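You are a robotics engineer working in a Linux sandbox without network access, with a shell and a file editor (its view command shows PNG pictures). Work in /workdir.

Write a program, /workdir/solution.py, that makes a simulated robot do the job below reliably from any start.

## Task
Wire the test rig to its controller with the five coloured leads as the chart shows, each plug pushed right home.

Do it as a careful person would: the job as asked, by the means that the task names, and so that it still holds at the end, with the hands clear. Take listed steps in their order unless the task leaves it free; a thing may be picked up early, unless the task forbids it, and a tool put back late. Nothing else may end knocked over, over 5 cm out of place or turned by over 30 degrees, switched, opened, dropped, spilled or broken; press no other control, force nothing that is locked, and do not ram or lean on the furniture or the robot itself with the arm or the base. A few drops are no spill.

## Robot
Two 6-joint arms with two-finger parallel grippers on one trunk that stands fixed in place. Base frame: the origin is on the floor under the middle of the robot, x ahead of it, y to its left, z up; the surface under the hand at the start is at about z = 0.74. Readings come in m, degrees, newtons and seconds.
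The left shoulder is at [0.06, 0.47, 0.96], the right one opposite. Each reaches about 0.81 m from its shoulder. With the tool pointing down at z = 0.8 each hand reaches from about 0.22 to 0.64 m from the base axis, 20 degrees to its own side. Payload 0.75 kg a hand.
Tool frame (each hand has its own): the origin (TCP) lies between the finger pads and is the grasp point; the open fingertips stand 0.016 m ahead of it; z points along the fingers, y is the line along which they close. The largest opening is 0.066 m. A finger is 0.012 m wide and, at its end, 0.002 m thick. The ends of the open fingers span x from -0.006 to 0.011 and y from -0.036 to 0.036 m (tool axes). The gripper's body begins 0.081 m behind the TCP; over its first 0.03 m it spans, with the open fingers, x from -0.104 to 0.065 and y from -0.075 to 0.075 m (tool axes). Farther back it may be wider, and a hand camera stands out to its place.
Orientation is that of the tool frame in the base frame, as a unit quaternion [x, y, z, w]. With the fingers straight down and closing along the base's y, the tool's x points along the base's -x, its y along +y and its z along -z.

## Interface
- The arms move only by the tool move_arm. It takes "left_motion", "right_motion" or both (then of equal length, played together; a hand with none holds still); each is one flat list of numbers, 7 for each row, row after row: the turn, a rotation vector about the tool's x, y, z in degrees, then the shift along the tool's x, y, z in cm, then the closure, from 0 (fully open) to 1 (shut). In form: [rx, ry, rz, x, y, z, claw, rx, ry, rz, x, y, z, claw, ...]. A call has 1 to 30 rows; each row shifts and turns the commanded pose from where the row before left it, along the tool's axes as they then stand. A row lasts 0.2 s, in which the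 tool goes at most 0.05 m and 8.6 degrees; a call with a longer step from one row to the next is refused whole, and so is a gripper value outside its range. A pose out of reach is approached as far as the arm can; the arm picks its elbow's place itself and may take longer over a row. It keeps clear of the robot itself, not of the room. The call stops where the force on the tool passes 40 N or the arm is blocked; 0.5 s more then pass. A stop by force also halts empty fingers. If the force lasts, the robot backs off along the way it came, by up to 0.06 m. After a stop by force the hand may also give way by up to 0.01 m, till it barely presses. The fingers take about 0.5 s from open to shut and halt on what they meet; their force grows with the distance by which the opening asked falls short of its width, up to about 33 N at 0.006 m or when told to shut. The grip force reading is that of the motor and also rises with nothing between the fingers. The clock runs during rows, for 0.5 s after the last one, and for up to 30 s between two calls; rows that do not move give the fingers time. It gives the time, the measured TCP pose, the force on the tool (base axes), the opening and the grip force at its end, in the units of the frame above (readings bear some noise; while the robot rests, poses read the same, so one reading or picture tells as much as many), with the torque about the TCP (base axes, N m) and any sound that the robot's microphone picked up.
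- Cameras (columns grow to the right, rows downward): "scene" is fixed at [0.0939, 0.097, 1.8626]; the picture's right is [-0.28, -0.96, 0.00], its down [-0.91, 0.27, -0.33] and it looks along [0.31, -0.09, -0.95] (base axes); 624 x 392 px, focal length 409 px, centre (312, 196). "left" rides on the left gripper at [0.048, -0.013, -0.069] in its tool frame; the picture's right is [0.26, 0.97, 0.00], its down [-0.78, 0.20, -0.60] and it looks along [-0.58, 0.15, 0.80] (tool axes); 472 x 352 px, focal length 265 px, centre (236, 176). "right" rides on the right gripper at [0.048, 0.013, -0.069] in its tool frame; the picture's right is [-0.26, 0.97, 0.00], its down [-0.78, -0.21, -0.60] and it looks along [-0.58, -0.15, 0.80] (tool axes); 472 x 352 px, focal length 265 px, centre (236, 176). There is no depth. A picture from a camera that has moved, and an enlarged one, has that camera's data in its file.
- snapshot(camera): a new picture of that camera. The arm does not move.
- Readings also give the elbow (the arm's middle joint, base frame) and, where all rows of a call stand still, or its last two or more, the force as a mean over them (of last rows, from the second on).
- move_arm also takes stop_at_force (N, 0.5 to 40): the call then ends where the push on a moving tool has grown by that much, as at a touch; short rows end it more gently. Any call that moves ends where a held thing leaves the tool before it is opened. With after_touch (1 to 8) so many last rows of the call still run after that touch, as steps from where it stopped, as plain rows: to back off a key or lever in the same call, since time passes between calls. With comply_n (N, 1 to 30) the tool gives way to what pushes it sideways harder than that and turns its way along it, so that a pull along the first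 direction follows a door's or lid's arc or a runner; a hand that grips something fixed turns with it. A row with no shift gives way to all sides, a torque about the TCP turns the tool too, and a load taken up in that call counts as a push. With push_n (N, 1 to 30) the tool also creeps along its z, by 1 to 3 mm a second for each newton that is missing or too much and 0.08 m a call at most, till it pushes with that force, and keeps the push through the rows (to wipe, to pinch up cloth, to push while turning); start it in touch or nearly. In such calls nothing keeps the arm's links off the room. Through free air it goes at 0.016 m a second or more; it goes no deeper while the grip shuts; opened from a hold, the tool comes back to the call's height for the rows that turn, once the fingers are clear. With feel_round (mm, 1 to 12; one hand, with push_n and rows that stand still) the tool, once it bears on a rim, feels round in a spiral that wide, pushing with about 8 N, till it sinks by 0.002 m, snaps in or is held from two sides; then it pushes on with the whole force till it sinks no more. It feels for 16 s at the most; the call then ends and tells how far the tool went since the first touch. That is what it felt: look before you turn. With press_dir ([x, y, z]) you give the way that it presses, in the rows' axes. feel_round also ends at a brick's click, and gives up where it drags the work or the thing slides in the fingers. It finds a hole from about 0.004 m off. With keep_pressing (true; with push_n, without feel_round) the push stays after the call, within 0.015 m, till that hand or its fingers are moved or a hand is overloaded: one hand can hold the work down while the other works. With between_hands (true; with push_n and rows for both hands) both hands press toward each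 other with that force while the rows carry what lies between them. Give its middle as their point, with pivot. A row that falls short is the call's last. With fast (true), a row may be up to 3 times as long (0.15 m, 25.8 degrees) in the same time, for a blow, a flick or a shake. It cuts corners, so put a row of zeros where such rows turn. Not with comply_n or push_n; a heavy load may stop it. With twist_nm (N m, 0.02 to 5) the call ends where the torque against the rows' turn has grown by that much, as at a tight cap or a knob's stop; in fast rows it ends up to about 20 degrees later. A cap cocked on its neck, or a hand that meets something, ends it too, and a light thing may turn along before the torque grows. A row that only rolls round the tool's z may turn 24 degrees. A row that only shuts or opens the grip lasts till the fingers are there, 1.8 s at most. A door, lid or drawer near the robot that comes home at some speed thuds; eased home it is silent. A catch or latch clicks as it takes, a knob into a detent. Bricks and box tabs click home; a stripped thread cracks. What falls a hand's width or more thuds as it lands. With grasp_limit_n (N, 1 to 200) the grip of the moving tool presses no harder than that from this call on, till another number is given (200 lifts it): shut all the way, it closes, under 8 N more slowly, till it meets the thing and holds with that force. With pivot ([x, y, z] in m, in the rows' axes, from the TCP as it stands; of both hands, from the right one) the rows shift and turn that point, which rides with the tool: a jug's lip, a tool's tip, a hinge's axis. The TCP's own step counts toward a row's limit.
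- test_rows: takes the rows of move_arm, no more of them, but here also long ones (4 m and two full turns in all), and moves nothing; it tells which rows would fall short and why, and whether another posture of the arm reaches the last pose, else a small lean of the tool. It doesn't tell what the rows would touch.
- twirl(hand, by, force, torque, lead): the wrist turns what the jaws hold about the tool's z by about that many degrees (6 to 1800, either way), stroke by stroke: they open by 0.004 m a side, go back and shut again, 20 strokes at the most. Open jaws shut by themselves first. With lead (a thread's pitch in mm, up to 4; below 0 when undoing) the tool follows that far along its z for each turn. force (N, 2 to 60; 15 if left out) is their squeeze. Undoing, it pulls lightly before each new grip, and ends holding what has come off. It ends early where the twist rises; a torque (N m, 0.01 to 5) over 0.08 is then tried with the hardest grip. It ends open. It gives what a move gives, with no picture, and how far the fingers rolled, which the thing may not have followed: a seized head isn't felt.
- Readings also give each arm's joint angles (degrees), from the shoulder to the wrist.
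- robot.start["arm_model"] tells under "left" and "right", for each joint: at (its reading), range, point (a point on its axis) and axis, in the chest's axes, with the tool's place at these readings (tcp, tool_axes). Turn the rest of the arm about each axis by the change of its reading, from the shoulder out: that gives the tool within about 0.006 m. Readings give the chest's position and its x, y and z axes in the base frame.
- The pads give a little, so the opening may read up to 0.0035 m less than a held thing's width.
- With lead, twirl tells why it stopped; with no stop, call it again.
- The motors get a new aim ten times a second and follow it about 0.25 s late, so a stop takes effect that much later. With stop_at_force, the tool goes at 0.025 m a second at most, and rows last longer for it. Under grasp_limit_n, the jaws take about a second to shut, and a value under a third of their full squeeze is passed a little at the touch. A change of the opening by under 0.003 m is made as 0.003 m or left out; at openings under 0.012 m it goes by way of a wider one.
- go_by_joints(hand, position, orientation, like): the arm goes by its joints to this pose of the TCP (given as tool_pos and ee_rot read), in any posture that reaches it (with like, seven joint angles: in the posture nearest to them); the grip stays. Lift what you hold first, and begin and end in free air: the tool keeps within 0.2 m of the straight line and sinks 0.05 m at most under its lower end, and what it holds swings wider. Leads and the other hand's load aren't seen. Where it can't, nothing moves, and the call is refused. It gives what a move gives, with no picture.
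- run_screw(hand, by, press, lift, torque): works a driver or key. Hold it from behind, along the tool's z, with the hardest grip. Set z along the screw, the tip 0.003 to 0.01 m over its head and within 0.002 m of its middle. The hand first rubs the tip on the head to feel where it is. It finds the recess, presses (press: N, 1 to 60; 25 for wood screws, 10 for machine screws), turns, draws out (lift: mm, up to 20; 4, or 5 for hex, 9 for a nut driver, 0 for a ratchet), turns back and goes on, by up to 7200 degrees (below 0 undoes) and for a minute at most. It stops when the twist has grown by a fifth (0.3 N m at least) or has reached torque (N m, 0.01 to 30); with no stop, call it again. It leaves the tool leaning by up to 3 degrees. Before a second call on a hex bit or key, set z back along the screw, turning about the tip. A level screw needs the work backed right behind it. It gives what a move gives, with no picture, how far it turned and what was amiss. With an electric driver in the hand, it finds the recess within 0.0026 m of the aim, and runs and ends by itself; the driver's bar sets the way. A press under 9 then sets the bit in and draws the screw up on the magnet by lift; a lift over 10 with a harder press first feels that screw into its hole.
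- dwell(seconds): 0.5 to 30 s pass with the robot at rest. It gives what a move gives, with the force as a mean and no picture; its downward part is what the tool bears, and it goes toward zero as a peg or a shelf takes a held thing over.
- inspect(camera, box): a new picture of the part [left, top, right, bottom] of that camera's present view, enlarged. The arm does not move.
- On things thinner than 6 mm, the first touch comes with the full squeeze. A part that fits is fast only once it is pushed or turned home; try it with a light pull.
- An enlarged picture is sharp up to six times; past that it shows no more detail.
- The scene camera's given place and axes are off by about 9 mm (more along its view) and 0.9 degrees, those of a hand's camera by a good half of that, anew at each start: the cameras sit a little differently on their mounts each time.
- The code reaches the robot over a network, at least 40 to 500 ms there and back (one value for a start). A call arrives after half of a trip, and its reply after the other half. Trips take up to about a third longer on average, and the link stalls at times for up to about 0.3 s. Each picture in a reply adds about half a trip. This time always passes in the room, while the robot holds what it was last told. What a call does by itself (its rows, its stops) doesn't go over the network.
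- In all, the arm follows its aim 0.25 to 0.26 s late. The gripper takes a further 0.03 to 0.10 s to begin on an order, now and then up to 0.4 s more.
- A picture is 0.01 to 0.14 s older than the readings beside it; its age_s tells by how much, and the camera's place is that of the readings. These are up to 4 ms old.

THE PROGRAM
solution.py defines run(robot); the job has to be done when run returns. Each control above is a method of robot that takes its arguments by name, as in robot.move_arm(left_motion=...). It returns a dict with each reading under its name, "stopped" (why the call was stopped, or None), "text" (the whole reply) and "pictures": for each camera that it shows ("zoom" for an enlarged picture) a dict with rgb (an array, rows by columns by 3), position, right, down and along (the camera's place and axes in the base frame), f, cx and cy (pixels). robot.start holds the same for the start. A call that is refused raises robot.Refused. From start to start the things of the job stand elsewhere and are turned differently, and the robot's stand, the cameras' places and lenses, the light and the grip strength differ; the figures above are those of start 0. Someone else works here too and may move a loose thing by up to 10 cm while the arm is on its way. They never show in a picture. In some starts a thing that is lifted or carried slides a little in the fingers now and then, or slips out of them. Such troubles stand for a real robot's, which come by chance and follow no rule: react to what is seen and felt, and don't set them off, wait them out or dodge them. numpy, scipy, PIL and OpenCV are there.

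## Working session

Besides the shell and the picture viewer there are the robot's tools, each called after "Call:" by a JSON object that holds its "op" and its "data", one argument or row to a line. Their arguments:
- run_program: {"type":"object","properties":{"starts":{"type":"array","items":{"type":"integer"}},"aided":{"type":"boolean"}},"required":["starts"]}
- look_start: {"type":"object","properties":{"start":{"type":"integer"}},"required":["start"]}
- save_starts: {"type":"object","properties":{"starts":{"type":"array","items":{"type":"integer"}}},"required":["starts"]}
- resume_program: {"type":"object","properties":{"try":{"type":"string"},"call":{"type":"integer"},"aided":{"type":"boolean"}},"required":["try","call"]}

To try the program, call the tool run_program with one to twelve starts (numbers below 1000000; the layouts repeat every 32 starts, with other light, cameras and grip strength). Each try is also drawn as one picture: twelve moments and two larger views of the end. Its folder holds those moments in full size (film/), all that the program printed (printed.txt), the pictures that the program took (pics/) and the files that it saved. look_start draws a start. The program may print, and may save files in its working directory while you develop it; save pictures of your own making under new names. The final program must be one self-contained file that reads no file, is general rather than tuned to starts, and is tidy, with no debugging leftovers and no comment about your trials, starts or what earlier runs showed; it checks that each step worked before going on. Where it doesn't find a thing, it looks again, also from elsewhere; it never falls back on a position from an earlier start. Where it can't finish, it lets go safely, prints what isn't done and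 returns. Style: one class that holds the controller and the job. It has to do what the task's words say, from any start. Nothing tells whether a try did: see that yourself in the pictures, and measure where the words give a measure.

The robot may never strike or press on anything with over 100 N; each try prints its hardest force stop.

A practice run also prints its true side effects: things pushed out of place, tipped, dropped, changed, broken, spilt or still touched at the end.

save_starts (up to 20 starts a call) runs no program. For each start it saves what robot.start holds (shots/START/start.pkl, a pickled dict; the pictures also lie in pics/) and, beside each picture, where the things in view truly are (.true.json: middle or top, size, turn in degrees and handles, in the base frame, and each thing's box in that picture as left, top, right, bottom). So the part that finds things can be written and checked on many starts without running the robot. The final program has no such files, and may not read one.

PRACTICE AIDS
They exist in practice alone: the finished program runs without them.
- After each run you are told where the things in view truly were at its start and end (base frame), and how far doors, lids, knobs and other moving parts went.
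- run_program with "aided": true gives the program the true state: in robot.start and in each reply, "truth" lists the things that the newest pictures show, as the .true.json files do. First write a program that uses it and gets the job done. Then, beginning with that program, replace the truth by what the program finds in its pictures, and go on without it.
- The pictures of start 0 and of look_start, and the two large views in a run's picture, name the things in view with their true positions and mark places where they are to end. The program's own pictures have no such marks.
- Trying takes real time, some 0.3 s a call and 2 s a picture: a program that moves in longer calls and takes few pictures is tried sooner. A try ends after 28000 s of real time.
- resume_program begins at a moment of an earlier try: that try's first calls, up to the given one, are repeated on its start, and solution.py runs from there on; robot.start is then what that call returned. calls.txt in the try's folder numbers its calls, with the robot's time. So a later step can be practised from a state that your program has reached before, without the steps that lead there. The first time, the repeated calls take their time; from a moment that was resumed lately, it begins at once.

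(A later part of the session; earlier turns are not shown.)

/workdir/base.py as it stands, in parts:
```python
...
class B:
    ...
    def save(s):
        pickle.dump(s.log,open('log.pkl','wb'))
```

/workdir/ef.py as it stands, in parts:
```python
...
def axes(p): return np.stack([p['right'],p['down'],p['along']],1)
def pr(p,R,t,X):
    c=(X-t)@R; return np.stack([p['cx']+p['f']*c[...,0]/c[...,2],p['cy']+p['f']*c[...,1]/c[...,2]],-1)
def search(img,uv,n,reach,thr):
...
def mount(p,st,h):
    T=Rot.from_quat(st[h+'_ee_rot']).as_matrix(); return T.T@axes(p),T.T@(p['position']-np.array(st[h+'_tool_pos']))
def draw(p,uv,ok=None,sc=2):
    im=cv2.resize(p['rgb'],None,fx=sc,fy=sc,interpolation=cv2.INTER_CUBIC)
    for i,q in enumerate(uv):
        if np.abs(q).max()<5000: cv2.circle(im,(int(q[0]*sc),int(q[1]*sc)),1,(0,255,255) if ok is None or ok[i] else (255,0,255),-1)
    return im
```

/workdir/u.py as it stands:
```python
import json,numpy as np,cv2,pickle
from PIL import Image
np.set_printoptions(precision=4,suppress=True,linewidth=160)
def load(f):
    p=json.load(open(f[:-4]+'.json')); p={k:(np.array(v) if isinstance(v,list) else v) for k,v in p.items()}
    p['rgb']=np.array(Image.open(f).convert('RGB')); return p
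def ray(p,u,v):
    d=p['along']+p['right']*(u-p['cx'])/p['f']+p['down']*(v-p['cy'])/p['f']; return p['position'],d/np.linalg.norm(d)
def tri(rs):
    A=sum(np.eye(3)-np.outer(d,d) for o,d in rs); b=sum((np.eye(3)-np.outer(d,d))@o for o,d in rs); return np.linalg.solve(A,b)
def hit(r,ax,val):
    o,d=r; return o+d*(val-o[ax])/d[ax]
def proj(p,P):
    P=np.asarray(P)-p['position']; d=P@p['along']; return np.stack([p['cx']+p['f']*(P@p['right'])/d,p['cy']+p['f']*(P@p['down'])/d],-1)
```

View /workdir/v/m.png

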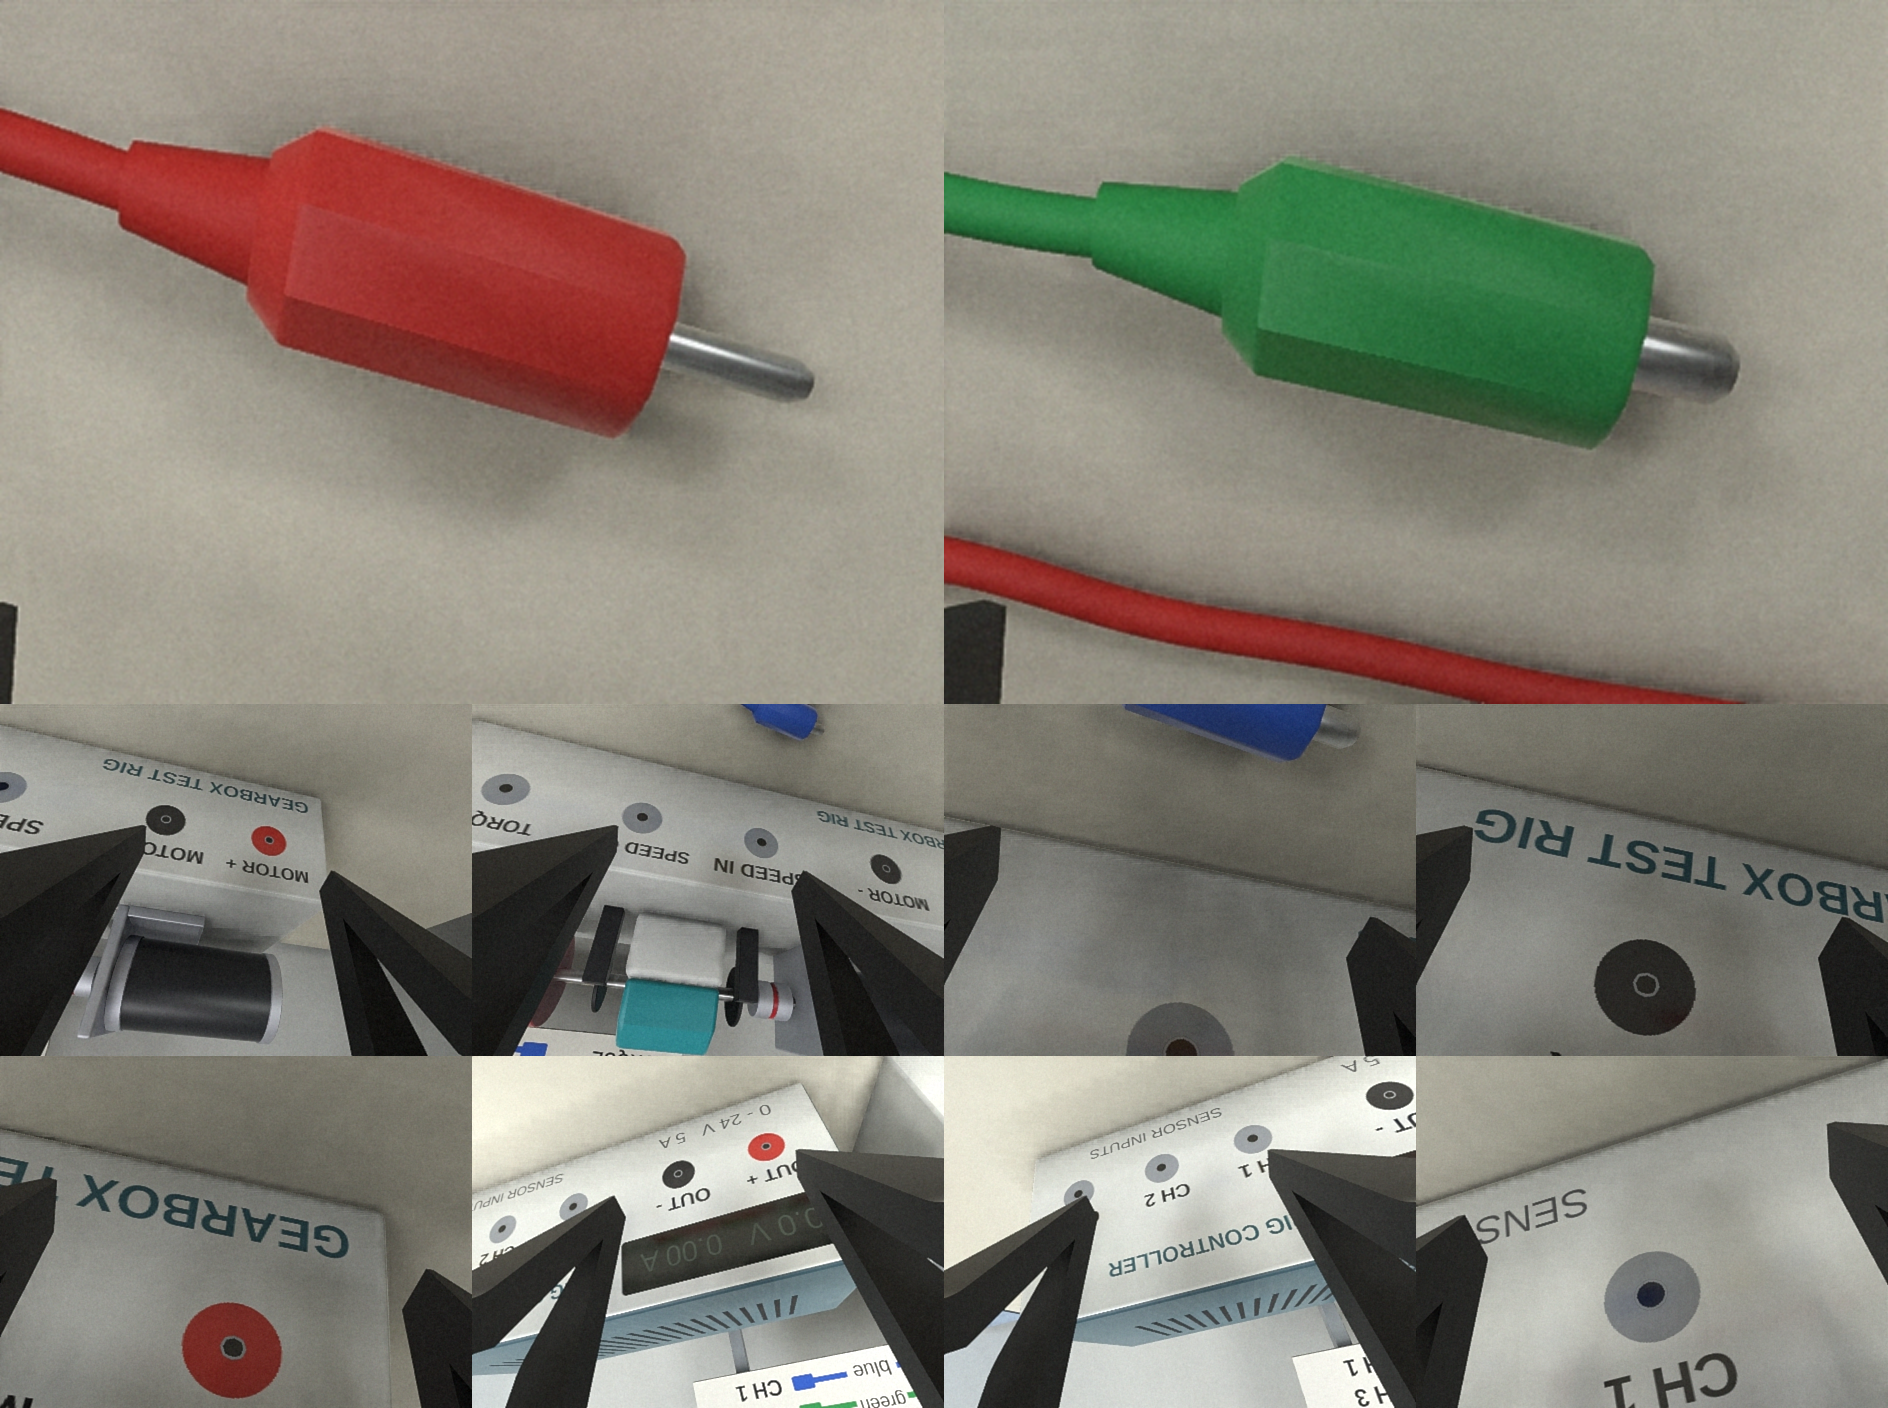

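```bash
cd /workdir; cat > plugdim.py <<'E'
from ef import *
import glob
d=pickle.load(open('runs/008_start0/data.pkl','rb'))
def ring(s,r,n,ph=0): a=ph+np.arange(n)*2*np.pi/n; return np.stack([np.full(n,s),r*np.cos(a),r*np.sin(a)],1)
def solids(m):
    L,Lc,a2,r1,r2,Lk=m;c=1/np.cos(np.pi/8)
    return [np.vstack([ring(0,.008*c,8,np.pi/8),ring(-L,.008*c,8,np.pi/8),ring(-L-Lc,a2*c,8,np.pi/8)]),np.vstack([ring(-L-Lc,r1,24),ring(-L-Lc-Lk,r2,24)])]
def pose(x,p): return Rot.from_euler('ZYX',x[3:6]).as_matrix(),x[:3]
ims=[]
for i,c0,col,tip in((1,(.4,.445+.0155),lambda f:(f[...,0]-f[...,1])/(f.sum(2)+20),(813/2,384/2)),(3,(.363,.264+.018),lambda f:(f[...,1]-f[...,0])/(f.sum(2)+20),((1738-944)/2,372/2))):
    p=d['pics'][i]['pic'];Rc=axes(p);f=cv2.GaussianBlur(p['rgb'].astype('f4'),(0,0),.8)
    img=cv2.GaussianBlur(f[...,2]*-1,(0,0),.1) 
    cm=col(f)
    x=np.r_[c0,.748,np.pi/2,0,0,.027,.003,.006,.0048,.003,.012]
    ys,xs=np.nonzero(cv2.morphologyEx((cm>.15).astype('u1'),cv2.MORPH_OPEN,np.ones((70,70))));c=hit(ray(p,xs.mean(),ys.mean()),2,.748);x[:3]=c+[0,.015,0]
    def W(x): R,t=pose(x,p); return [pr(p,Rc,p['position'],S@R.T+t) for S in solids(x[6:])]
    for reach in (30,20,12,8,4,3,2):
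        U=W(x);H=[cv2.convexHull(u.astype('f4'),returnPoints=False)[:,0] for u in U];I=[]
        for k in(0,1):
            for a,b in zip(H[k],np.roll(H[k],-1)):
                n=int(np.linalg.norm(U[k][a]-U[k][b])/5)
                for t in (np.arange(n)+.5)/max(n,1):
                    q=U[k][a]*(1-t)+U[k][b]*t
                    if cv2.pointPolygonTest(U[1-k][H[1-k]].astype('f4'),tuple(map(float,q)),True)<-3: I.append((k,a,b,t))
        def pts(x): U=W(x); return np.array([U[k][a]*(1-t)+U[k][b]*t for k,a,b,t in I])
        T=np.array([U[k][b]-U[k][a] for k,a,b,t in I]);T/=np.linalg.norm(T,axis=1)[:,None];n=np.stack([T[:,1],-T[:,0]],1)
        e,ok=search(cm if reach>4 else img,pts(x),n,reach,.01 if reach>4 else 3)
        o=least_squares(lambda x:np.r_[((pts(x)-e)*n).sum(1)[ok],x[4:6]/.05,(x[11]-.012)/.002],x,loss='soft_l1',x_scale=.001);x=o.x
    R,t=pose(x,p);o_,dd=ray(p,*tip);s=np.linalg.lstsq(np.stack([R[:,0],-dd],1),o_-t,rcond=None)[0]
    print(x[:3],np.degrees(x[3:6]),x[6:]*1000,o.fun.std(),'pin',s[0]);ims.append(draw(p,pts(x),ok,2))
Image.fromarray(np.hstack(ims)).save('v/m.png')
E
python3 plugdim.py
cat > paneldim.py <<'E'
from ef import *
d=pickle.load(open('runs/008_start0/data.pkl','rb'))
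G={'rig':dict(y=[.155,.09,0,-.075,-.15],z=.045,o=(.546,.257)),'ctl':dict(y=[.13,.07,-.01,-.07,-.13],z=.04,o=(.546,-.165))}
for tag,g in G.items():
    V=[q for q in d['pics'] if q['tag']==tag];N=len(V)
    a=np.arange(36)*2*np.pi/36
    def model(m):
        X=[];T=[]
        for i in range(5):
            r=m[5] if i<2 else m[6]
            X.append(np.stack([0*a,m[i]+r*np.cos(a),m[7]+r*np.sin(a)],1));T.append(np.stack([0*a,-np.sin(a),np.cos(a)],1))
        return np.vstack(X)+[*g['o'],.74],np.vstack(T)*1e-4
    def P(m,c,p):
        X,T=model(m);R=Rot.from_rotvec(c[:3]).as_matrix()@axes(p);t=p['position']+c[3:];uv=pr(p,R,t,X);tt=pr(p,R,t,X+T)-uv;tt/=np.linalg.norm(tt,axis=1)[:,None];return uv,np.stack([-tt[:,1],tt[:,0]],1)
    m=np.r_[g['y'],.011,.011,g['z']];C=np.zeros((N,6));imgs=[];fm=[]
    for j,q in enumerate(V):
        p=q['pic'];f=p['rgb'].astype('f4');img=-np.log(cv2.GaussianBlur(f[...,1],(0,0),.7)+10);imgs.append(img)
        dark=(cv2.GaussianBlur(f.max(2),(0,0),1.5)<(62 if tag=='rig' else 110)).astype('u1');n_,l=cv2.connectedComponents(cv2.morphologyEx(dark,cv2.MORPH_OPEN,np.ones((7,7))));fm.append(cv2.dilate(np.isin(l,[k for k in np.unique(l[-1]) if k]).astype('u1'),np.ones((7,7))))
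        uv,n=P(m,C[j],p);best=(-9,0);k=p['f']/265
        for du in np.arange(-30,31,1.5)*k:
            for dv in np.arange(-30,31,1.5)*k:
                q1=(uv+[du,dv]-3*k*n).astype('f4')[None];q2=(uv+[du,dv]+3*k*n).astype('f4')[None]
                s=cv2.remap(img,q1,None,1,borderMode=1)-cv2.remap(img,q2,None,1,borderMode=1);s=np.clip(s,-.2,.2).sum()
                if s>best[0]: best=(s,du,dv)
        C[j,:3]=axes(p)@[best[2]/p['f'],-best[1]/p['f'],0]
    for it,reach in enumerate((8,5,3,2,2,1.5)):
        M=[]
        for j,q in enumerate(V):
            uv,n=P(m,C[j],q['pic']);e,ok=search(imgs[j],uv,n,reach*q['pic']['f']/265,.04);ok&=cv2.remap(fm[j],e.astype('f4')[None],None,0)[0]==0;M.append((e,ok,n))
        m0=np.r_[g['y'],.011,.011,g['z']];w=np.array([1e6,1,1,1,1e6,1,1,1e6]) if it>1 else 1e6
        f=lambda x:np.concatenate([((P(x[:8],x[8+6*j:14+6*j],q['pic'])[0]-M[j][0])*M[j][2]).sum(1)[M[j][1]]/.3 for j,q in enumerate(V)]+[(x[8:].reshape(N,6)/[.1,.1,.1,.02,.02,.02]).ravel(),(x[:8]-m0)*w])
        o=least_squares(f,np.r_[m,C.ravel()],loss='soft_l1',x_scale=.001,max_nfev=15);m=o.x[:8];C=o.x[8:].reshape(N,6)
    print(tag,m*1000,np.median(np.abs(o.fun))*.3)
    for j,q in enumerate(V): print(q['st'][q['cam']+'_tool_pos'],np.degrees(C[j,:3]).round(1),(C[j,3:]*1000).round(1),M[j][1].reshape(5,36).sum(1))
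E
python3 paneldim.py
```

```text
[0.4064 0.3012 0.7333] [89.2726  0.1423 -0.0086] [ -129.4899 -5562.3088  4127.0264    11.5903     9.675     12.    ] 0.6748264755858442 pin 0.1791503086466477
[0.3701 0.2844 0.7384] [90.7396  2.4438 -1.6207] [-309.8337  555.9069  -61.4246   -1.8817   -3.8363   12.    ] 0.5631184149690078 pin 0.01125534123746833
rig [ 155.       91.0702    1.8504  -70.6636 -150.       11.306    10.7262   45.    ] 0.5410516934888001
[0.4887, 0.4062, 0.8482] [ 0.3 -1.8 -1.9] [10.  -2.9 -4.1] [17 12  0  0  0]
[0.4882, 0.3866, 0.8591] [-2.5  6.2 -5.8] [11.9 -4.7 -6.7] [14 14  6  0  0]
[0.4915, 0.3446, 0.8726] [-2.7 -1.8 -4.4] [ 5.   9.8 -1.2] [15 16  6  0  0]
[0.4916, 0.2994, 0.8592] [ 0.2 -2.6 -1.9] [ 5.6  1.4 -3. ] [16 15  6  5  0]
[0.4893, 0.2548, 0.86] [ 0.3 -4.  -1.6] [ 2.8  3.6 -5.6] [17 16  6  5  0]
[0.4903, 0.2196, 0.8581] [-1.1 -2.  -2.6] [0.3 0.7 3.5] [ 0 14  7  5  5]
[0.4895, 0.1803, 0.8605] [-2.6  4.9 -5.5] [ 6.4  0.1 -8.4] [ 0  0 15 19  6]
[0.4904, 0.1066, 0.8588] [-3.8  5.  -5.8] [-6.4 -1.8  4.9] [ 0  0 10 18 12]
[0.5054, 0.105, 0.7999] [1.5 5.3 4.4] [ 3.  -1.6  1.1] [0 0 0 0 3]
[0.5133, 0.2512, 0.7857] [2.4 3.  5.3] [ 47.3  16.6 -18.8] [0 0 5 0 0]
[0.5103, 0.3444, 0.802] [-1.4 -2.  -3.4] [1.7 5.9 6. ] [ 3 13  0  0  0]
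[0.5082, 0.4077, 0.8008] [2.  4.6 5.3] [ 38.3  11.3 -22.5] [3 0 0 0 0]
ctl [ 130.       74.054    -2.2556  -65.2733 -130.       10.0501   11.9236   40.    ] 0.38494614434684593
[0.4876, -0.0822, 0.8632] [-2.8  1.8 -2.7] [  7.4   9.2 -11.7] [ 9 11  3  6  0]
[0.4898, -0.1256, 0.8421] [-0.1 -5.7 -4.5] [-2.6 12.3 -5.7] [5 6 4 8 7]
[0.4916, -0.1703, 0.8602] [-1.6  3.4 -1.9] [1.4 9.3 1.3] [11  9 10  4  5]
[0.4907, -0.2297, 0.8615] [-1.3  2.  -2.3] [-4.6  6.3  1.7] [ 0  9  5 10  4]
[0.489, -0.2879, 0.8618] [ 1.3  3.8 -2.6] [ 1.5 -4.1  4.8] [ 0  0  8  5 10]
[0.509, -0.2962, 0.8136] [3.5 0.2 4.2] [  0.9 -12.4  18. ] [ 0  0  0  7 10]
[0.5138, -0.1789, 0.7985] [-2.  -0.7 -3.6] [12.2  2.4 -6.7] [0 0 3 0 0]
[0.5106, -0.0946, 0.7989] [-0.7  6.  -3.6] [ 4.1  2.4 -1.2] [0 9 0 0 0]
```

View /workdir/v/m.png

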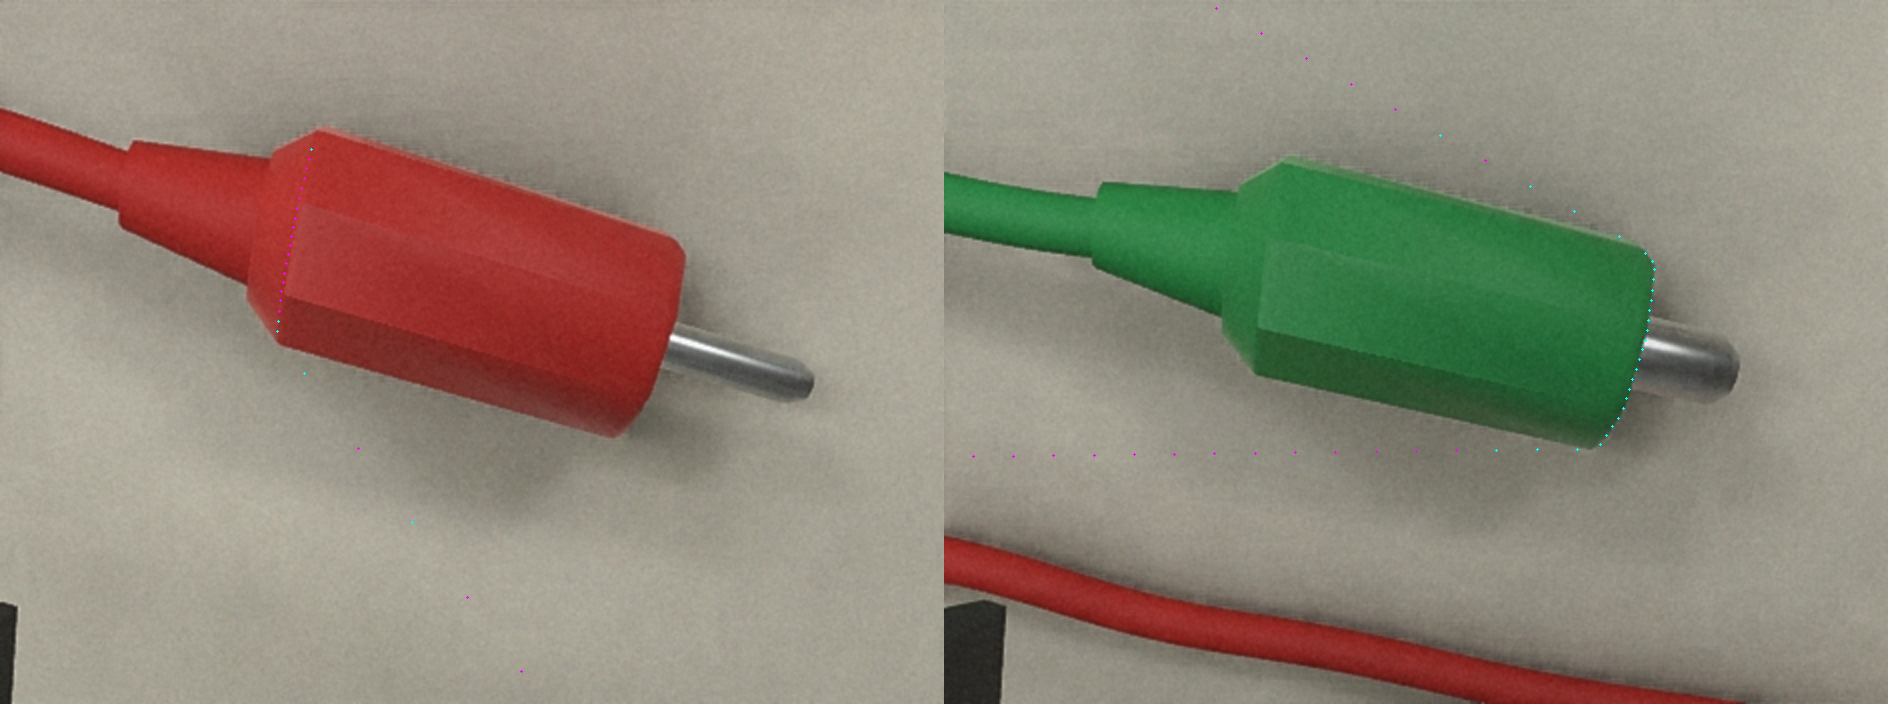

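```bash
cd /workdir; python3 - <<'E'
s=open('plugdim.py').read()
s=s.replace("    def W(x):","""    pk={1:[(668,348),(122,183),(320,130),(280,343)],3:[(1640-944,352),(1097-944,224),(1290-944,156),(1255-944,373)]}[i]
    def f0(y):
        R,t=pose(y,p);u=pr(p,Rc,p['position'],np.array([[0,0,0],[-.043,0,0]])@R.T+t);return np.r_[(u-np.array(pk[:2])/2).ravel(),y[4:6]*1000]
    x[:6]=least_squares(f0,x[:6]).x
    def W(x):""").replace("(30,20,12,8,4,3,2)","(12,12,8,6,4,3,2,2)").replace("(x[11]-.012)/.002]","(x[6:]-[.027,.003,.006,.0048,.003,.012])/(.0002 if reach>8 else .002)]")
open('plugdim.py','w').write(s)
s=open('paneldim.py').read()
s=s.replace("np.stack([-tt[:,1],tt[:,0]],1)","np.stack([tt[:,1],-tt[:,0]],1)")
open('paneldim.py','w').write(s)
E
python3 plugdim.py; python3 paneldim.py
```

```text
[0.4065 0.4618 0.7423] [88.5753  3.1559 -4.8821] [30.0145  3.5092  5.3666  4.853   2.9956 11.9937] 0.5913723883116734 pin 0.01589357431772564
[0.3695 0.2836 0.7411] [90.9752  4.2635 -1.3873] [30.3768  3.2053  5.4067  4.9063  3.0272 12.0057] 0.39153329832362316 pin 0.011396093246884667
rig [ 155.       89.8568   -0.2855  -75.1654 -150.       11.2392   11.4184   45.    ] 0.08094214606844938
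[0.4887, 0.4062, 0.8482] [-0.2  0.5 -1.4] [ 1.2 -1.1 -9.8] [36  1  0  0  0]
[0.4882, 0.3866, 0.8591] [ 1.  -0.5 -1.4] [ -1.2  -2.5 -11.3] [36 36 20  0  0]
[0.4915, 0.3446, 0.8726] [ 1.1 -0.5 -1.3] [ -0.9  -3.  -11. ] [36 36 36  0  0]
[0.4916, 0.2994, 0.8592] [ 0.9 -0.3 -1.4] [-0.5 -2.4 -9.8] [36 36 36 13  0]
[0.4893, 0.2548, 0.86] [ 1.  -1.  -1.2] [ -1.2  -3.3 -11.5] [36 36 36 36  0]
[0.4903, 0.2196, 0.8581] [ 1.  -1.2 -1.1] [ -1.4  -3.4 -11.8] [ 0 36 36 36 36]
[0.4895, 0.1803, 0.8605] [ 1.  -1.2 -1. ] [ -1.1  -3.5 -11.9] [ 0 32 36 36 36]
[0.4904, 0.1066, 0.8588] [ 1.  -1.3 -0.9] [ -0.8  -3.2 -12.1] [ 0  0 36 36 36]
[0.5054, 0.105, 0.7999] [-1.3 -1.4 -0.6] [ -0.4  -2.  -11.5] [ 0  0  0  0 36]
[0.5133, 0.2512, 0.7857] [-1.7 -0.9 -0.8] [ -0.9  -3.2 -10.8] [ 0  0 19  0  0]
[0.5103, 0.3444, 0.802] [-1.5 -0.4 -1.6] [  1.5  -1.1 -11.6] [ 0 36  0  0  0]
[0.5082, 0.4077, 0.8008] [-1.8 -0.5 -1. ] [  1.5  -2.  -11.5] [36  0  0  0  0]
ctl [ 130.       71.7267   -8.6505  -69.2914 -130.       11.1824   11.5235   40.    ] 0.1317730166199229
[0.4876, -0.0822, 0.8632] [5.3 0.6 0.6] [ 5.2  0.5 -4.1] [36 36  6  6  0]
[0.4898, -0.1256, 0.8421] [ 0.6 -1.2  4. ] [ 0.2  4.  -5.2] [ 3 36  6  2  0]
[0.4916, -0.1703, 0.8602] [ 0.9 -5.3  5.2] [ -4.8   0.6 -10.2] [ 7 36  5  8  0]
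[0.4907, -0.2297, 0.8615] [ 3.  -2.7 -1.1] [-4.6  8.9 -6.9] [ 0 36 35 36 23]
[0.489, -0.2879, 0.8618] [ 3.2 -2.8 -0.7] [-3.9  6.1 -7.1] [ 0  0 36 36 36]
[0.509, -0.2962, 0.8136] [ 1.7 -1.8 -0.9] [-1.6  8.8 -7.3] [ 0  0  0  7 36]
[0.5138, -0.1789, 0.7985] [ 1.  -2.8 -0.9] [-5.3 12.1 -9.2] [ 0  0 36  0  0]
[0.5106, -0.0946, 0.7989] [ 3.4 -1.7 -1.2] [-0.4 10.1 -7.8] [13 36  0  0  0]
```

View /workdir/v/m.png

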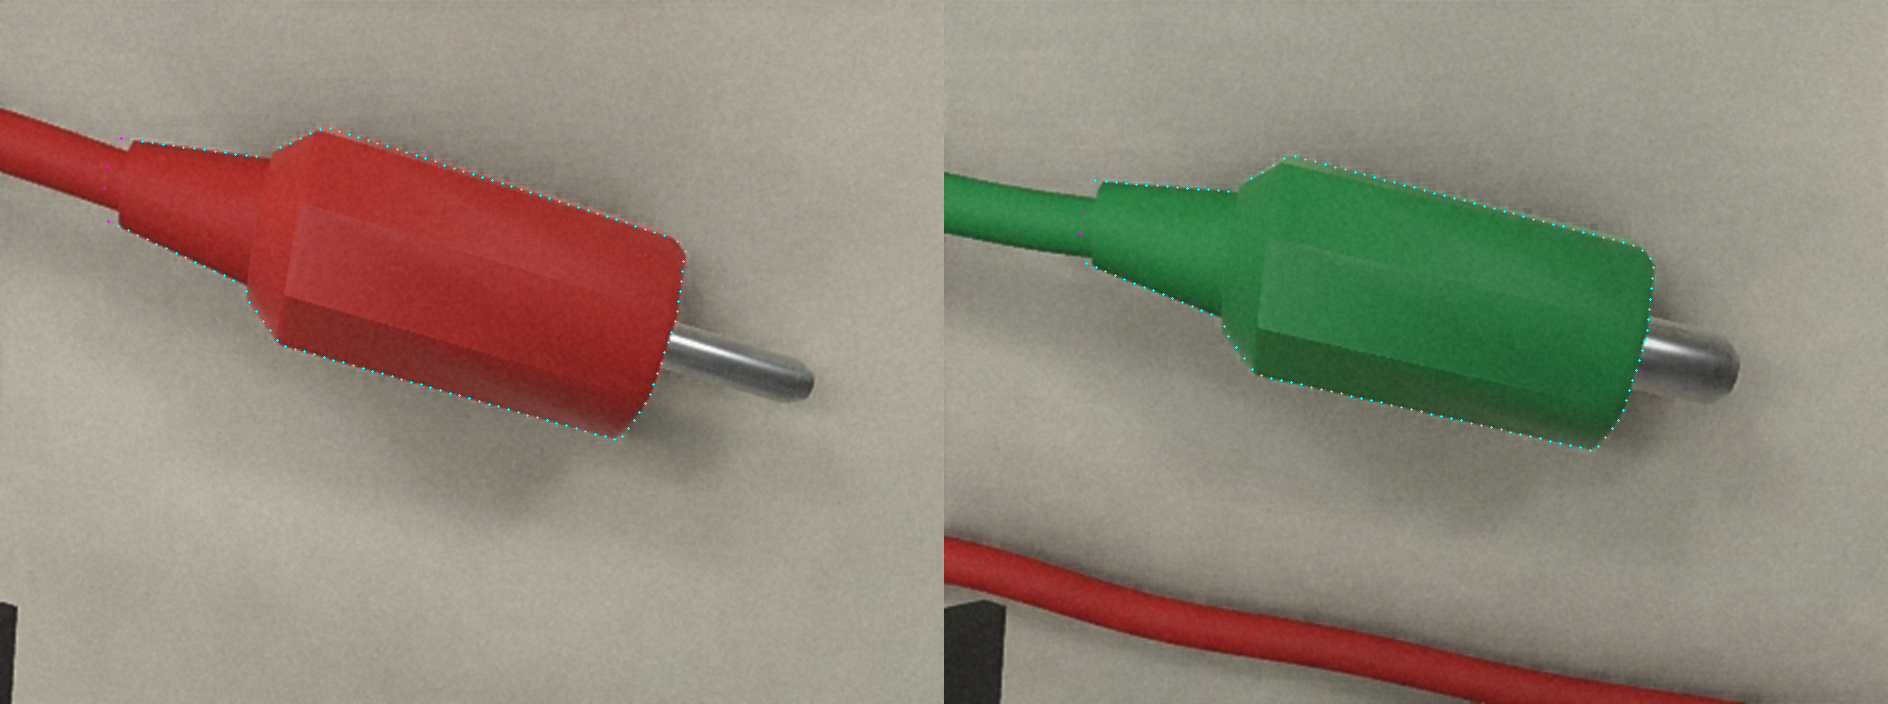

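```bash
cd /workdir; cat > fing.py <<'E'
from ef import *
st=pickle.load(open('shots/0/start.pkl','rb'))
NOM={h:mount(st['pictures'][h],st,h) for h in('left','right')}
D='runs/005_start0/pics/'
V=[(load(D+n+'_left.png'),w,0,'left') for n,w in (('006',.066),('008',.04),('010',.0161),('012',0))]
k=1
for s in (1,2,3,6,8,10,13,17,18,20):
    st=pickle.load(open(f'shots/{s}/start.pkl','rb'))
    for h in('left','right'): V.append((st['pictures'][h],.066,k,h));k+=1
def segs(m,w,h):
    t,xc,yc,xd,xb,yd,y0,d40,d16,d0=m; out=[];w=w+{.066:0,.04:d40,.0161:d16,0:d0}[w]
    for s in(-1,1):
        A=np.array([.008,s*(w/2+t),.016]);A2=np.array([.008,s*(w/2+y0),.016]);B=np.array([xb,s*(w/2+y0),.016]);C=np.array([xc,s*(w/2+yc),-.014]);Dd=np.array([xd,s*(w/2+yd),-.014])
        k=np.linspace(.08,1,8)[:,None]
        L=[(A,C,-s)]+([(B,Dd,s)] if w>.01 else [])+([(A2,B,s)] if w>.03 or (w>.01 and s>0) else [])
        for a,b,sg in L:
            kk=k if b is not B else np.linspace(.25,.75,4)[:,None]
            out.append((a+kk*(b-a),np.tile((b-a)*sg*.01,(len(kk),1))))
    return np.vstack([o[0] for o in out]),np.vstack([o[1] for o in out])
def P(m,c,v):
    p,w,_,h=v;X,T=segs(m,w,h);R=Rot.from_rotvec(c[3:6]).as_matrix()@NOM[h][0];t=np.array([.048,-.013 if h=='left' else .013,-.069])+c[:3]
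    uv=pr(p,R,t,X);t=pr(p,R,t,X+T)-uv;t/=np.linalg.norm(t,axis=1)[:,None]
    return uv,np.stack([-t[:,1],t[:,0]],1)
m0=np.array([.0007,.0143,.0132,-.0123,-.0023,.0026,0,0,0,0]);m=m0.copy();C=np.zeros((k,6))
I=[-cv2.GaussianBlur(v[0]['rgb'].astype('f4').mean(2),(0,0),.6) for v in V]
for j,v in enumerate(V):
    if j in(1,2,3): continue
    best=(0,0)
    for c in np.random.default_rng(0).normal(0,.005,(25,3)):
        for reach in(15,8,3):
            uv,n=P(m,np.r_[c,0,0,0],v);e,ok=search(I[j],uv,n,reach,8)
            J=np.stack([((P(m,np.r_[c+d,0,0,0],v)[0]-uv)*n).sum(1)/1e-4 for d in np.eye(3)*1e-4],1)[ok];c=c+np.linalg.solve(J.T@J+1e3*np.eye(3),J.T@((e-uv)*n).sum(1)[ok])
        sc=(ok&(np.abs(((P(m,np.r_[c,0,0,0],v)[0]-e)*n).sum(1))<1.5)).sum()
        if sc>best[0]: best=(sc,c)
    C[v[2],:3]=best[1]
for reach in(4,3,2):
    M=[]
    for j,v in enumerate(V): uv,n=P(m,C[v[2]],v);M.append((*search(I[j],uv,n,reach,8),n))
    f=lambda x:np.concatenate([(((P(x[:10],x[10:].reshape(k,6)[v[2]],v)[0]-e)*n).sum(1))[ok]/.2 for v,(e,ok,n) in zip(V,M)]+[(x[10:].reshape(k,6)/[.005,.005,.005,.008,.008,.008]).ravel(),x[6:7]/1e-5])
    o=least_squares(f,np.r_[m,C.ravel()],loss='soft_l1',x_scale=.001,max_nfev=8);m=o.x[:10];C=o.x[10:].reshape(k,6)
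print(m*1000,np.median(np.abs(o.fun))*.2);print(C[0]*1000,C[1::2].mean(0)*1000,C[2::2].mean(0)*1000,C.std(0)*1000,sep='\n')
for j in(0,1,2,3,4,5): e,ok,n=M[j];print(np.where(ok,((P(m,C[V[j][2]],V[j])[0]-e)*n).sum(1),np.nan).round(1))
E
time python3 fing.py
```

```text
[  1.901   13.9649  15.0178 -12.7043  -1.8302   2.9687  -0.0001  -0.0321  -0.2051  -2.5024] 0.08882693901490268
[ 3.5517 -1.2721  5.3941  4.9455  1.4162 -5.6554]
[-1.2484 -1.7255 -1.0329 -1.6714  1.0022 -3.7897]
[-0.5395  0.8632  0.9093  2.5942 -1.9938  3.4168]
[5.2721 2.874  4.7107 4.7895 3.4442 6.4384]
[-0.4 -0.4 -0.4 -0.  -0.4 -0.3  0.1 -0.1 -0.1 -0.  -0.  -0.2 -0.1 -0.2 -0.   0.2  0.2 -0.  -0.4  0.2 -0.2 -0.2 -0.  -0.3  0.   0.1  0.2 -0.1 -0.  -0.  -0.1
 -0.3  0.2  0.1  0.4  0.1 -0.  -0.  -0.1 -0.1]
[-0.2 -0.1 -0.1 -0.  -0.1  0.2  0.2 -0.  -0.   0.1  0.1 -0.1 -0.1 -0.2 -0.  -0.2  0.2 -0.2 -0.1  0.   0.   0.   0.   0.  -0.   0.   0.2 -0.  -0.1  0.2  0.2
  0.1  0.4  0.1  0.3  0.1 -0.  -0.3 -0.  -0. ]
[ 0.   0.2  0.2  0.1 -0.  -0.   0.1  0.1 -0.3 -0.1 -0.  -0.   0.2  0.2  0.4  0.3  0.2  0.2  0.   0.3  0.2 -0.   0.1  0.1 -0.3  0.1 -0.3  0.1  0.4  0.1  0.3
  0.5 -0.1 -0.  -0.  -0. ]
[ 0.2 -0.1 -0.1  0.   0.1 -0.1 -0.1 -0.3  0.3  0.1  0.1  0.   0.1  0.1  0.1 -0. ]
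[ 0.  -1.1  0.4  0.  -0.1 -0.   0.1 -0.1 -0.3  0.1 -0.   0.2 -0.1 -0.1  0.  -0.1  0.   0.1  0.1 -0.  -0.1  0.2  0.2  0.1  0.2 -0.  -0.1 -0.1  0.1  0.2  0.
  0.2  0.3  0.  -0.2  nan -0.1 -0.4 -0.1  0.1]
[-0.   0.1 -0.   0.2  0.   0.  -0.  -0.1  0.   0.   0.1  0.1  0.   0.3 -0.1 -0.4 -0.  -0.   0.1 -0.1 -0.   0.1  0.1 -0.4  0.1 -0.2 -0.3  0.2  0.   0.  -0.1
  0.  -0.2 -0.4  0.   0.1  0.3  0.2  0.1 -0.2]
real	0m7.398s
user	0m9.119s
sys	0m0.088s
```

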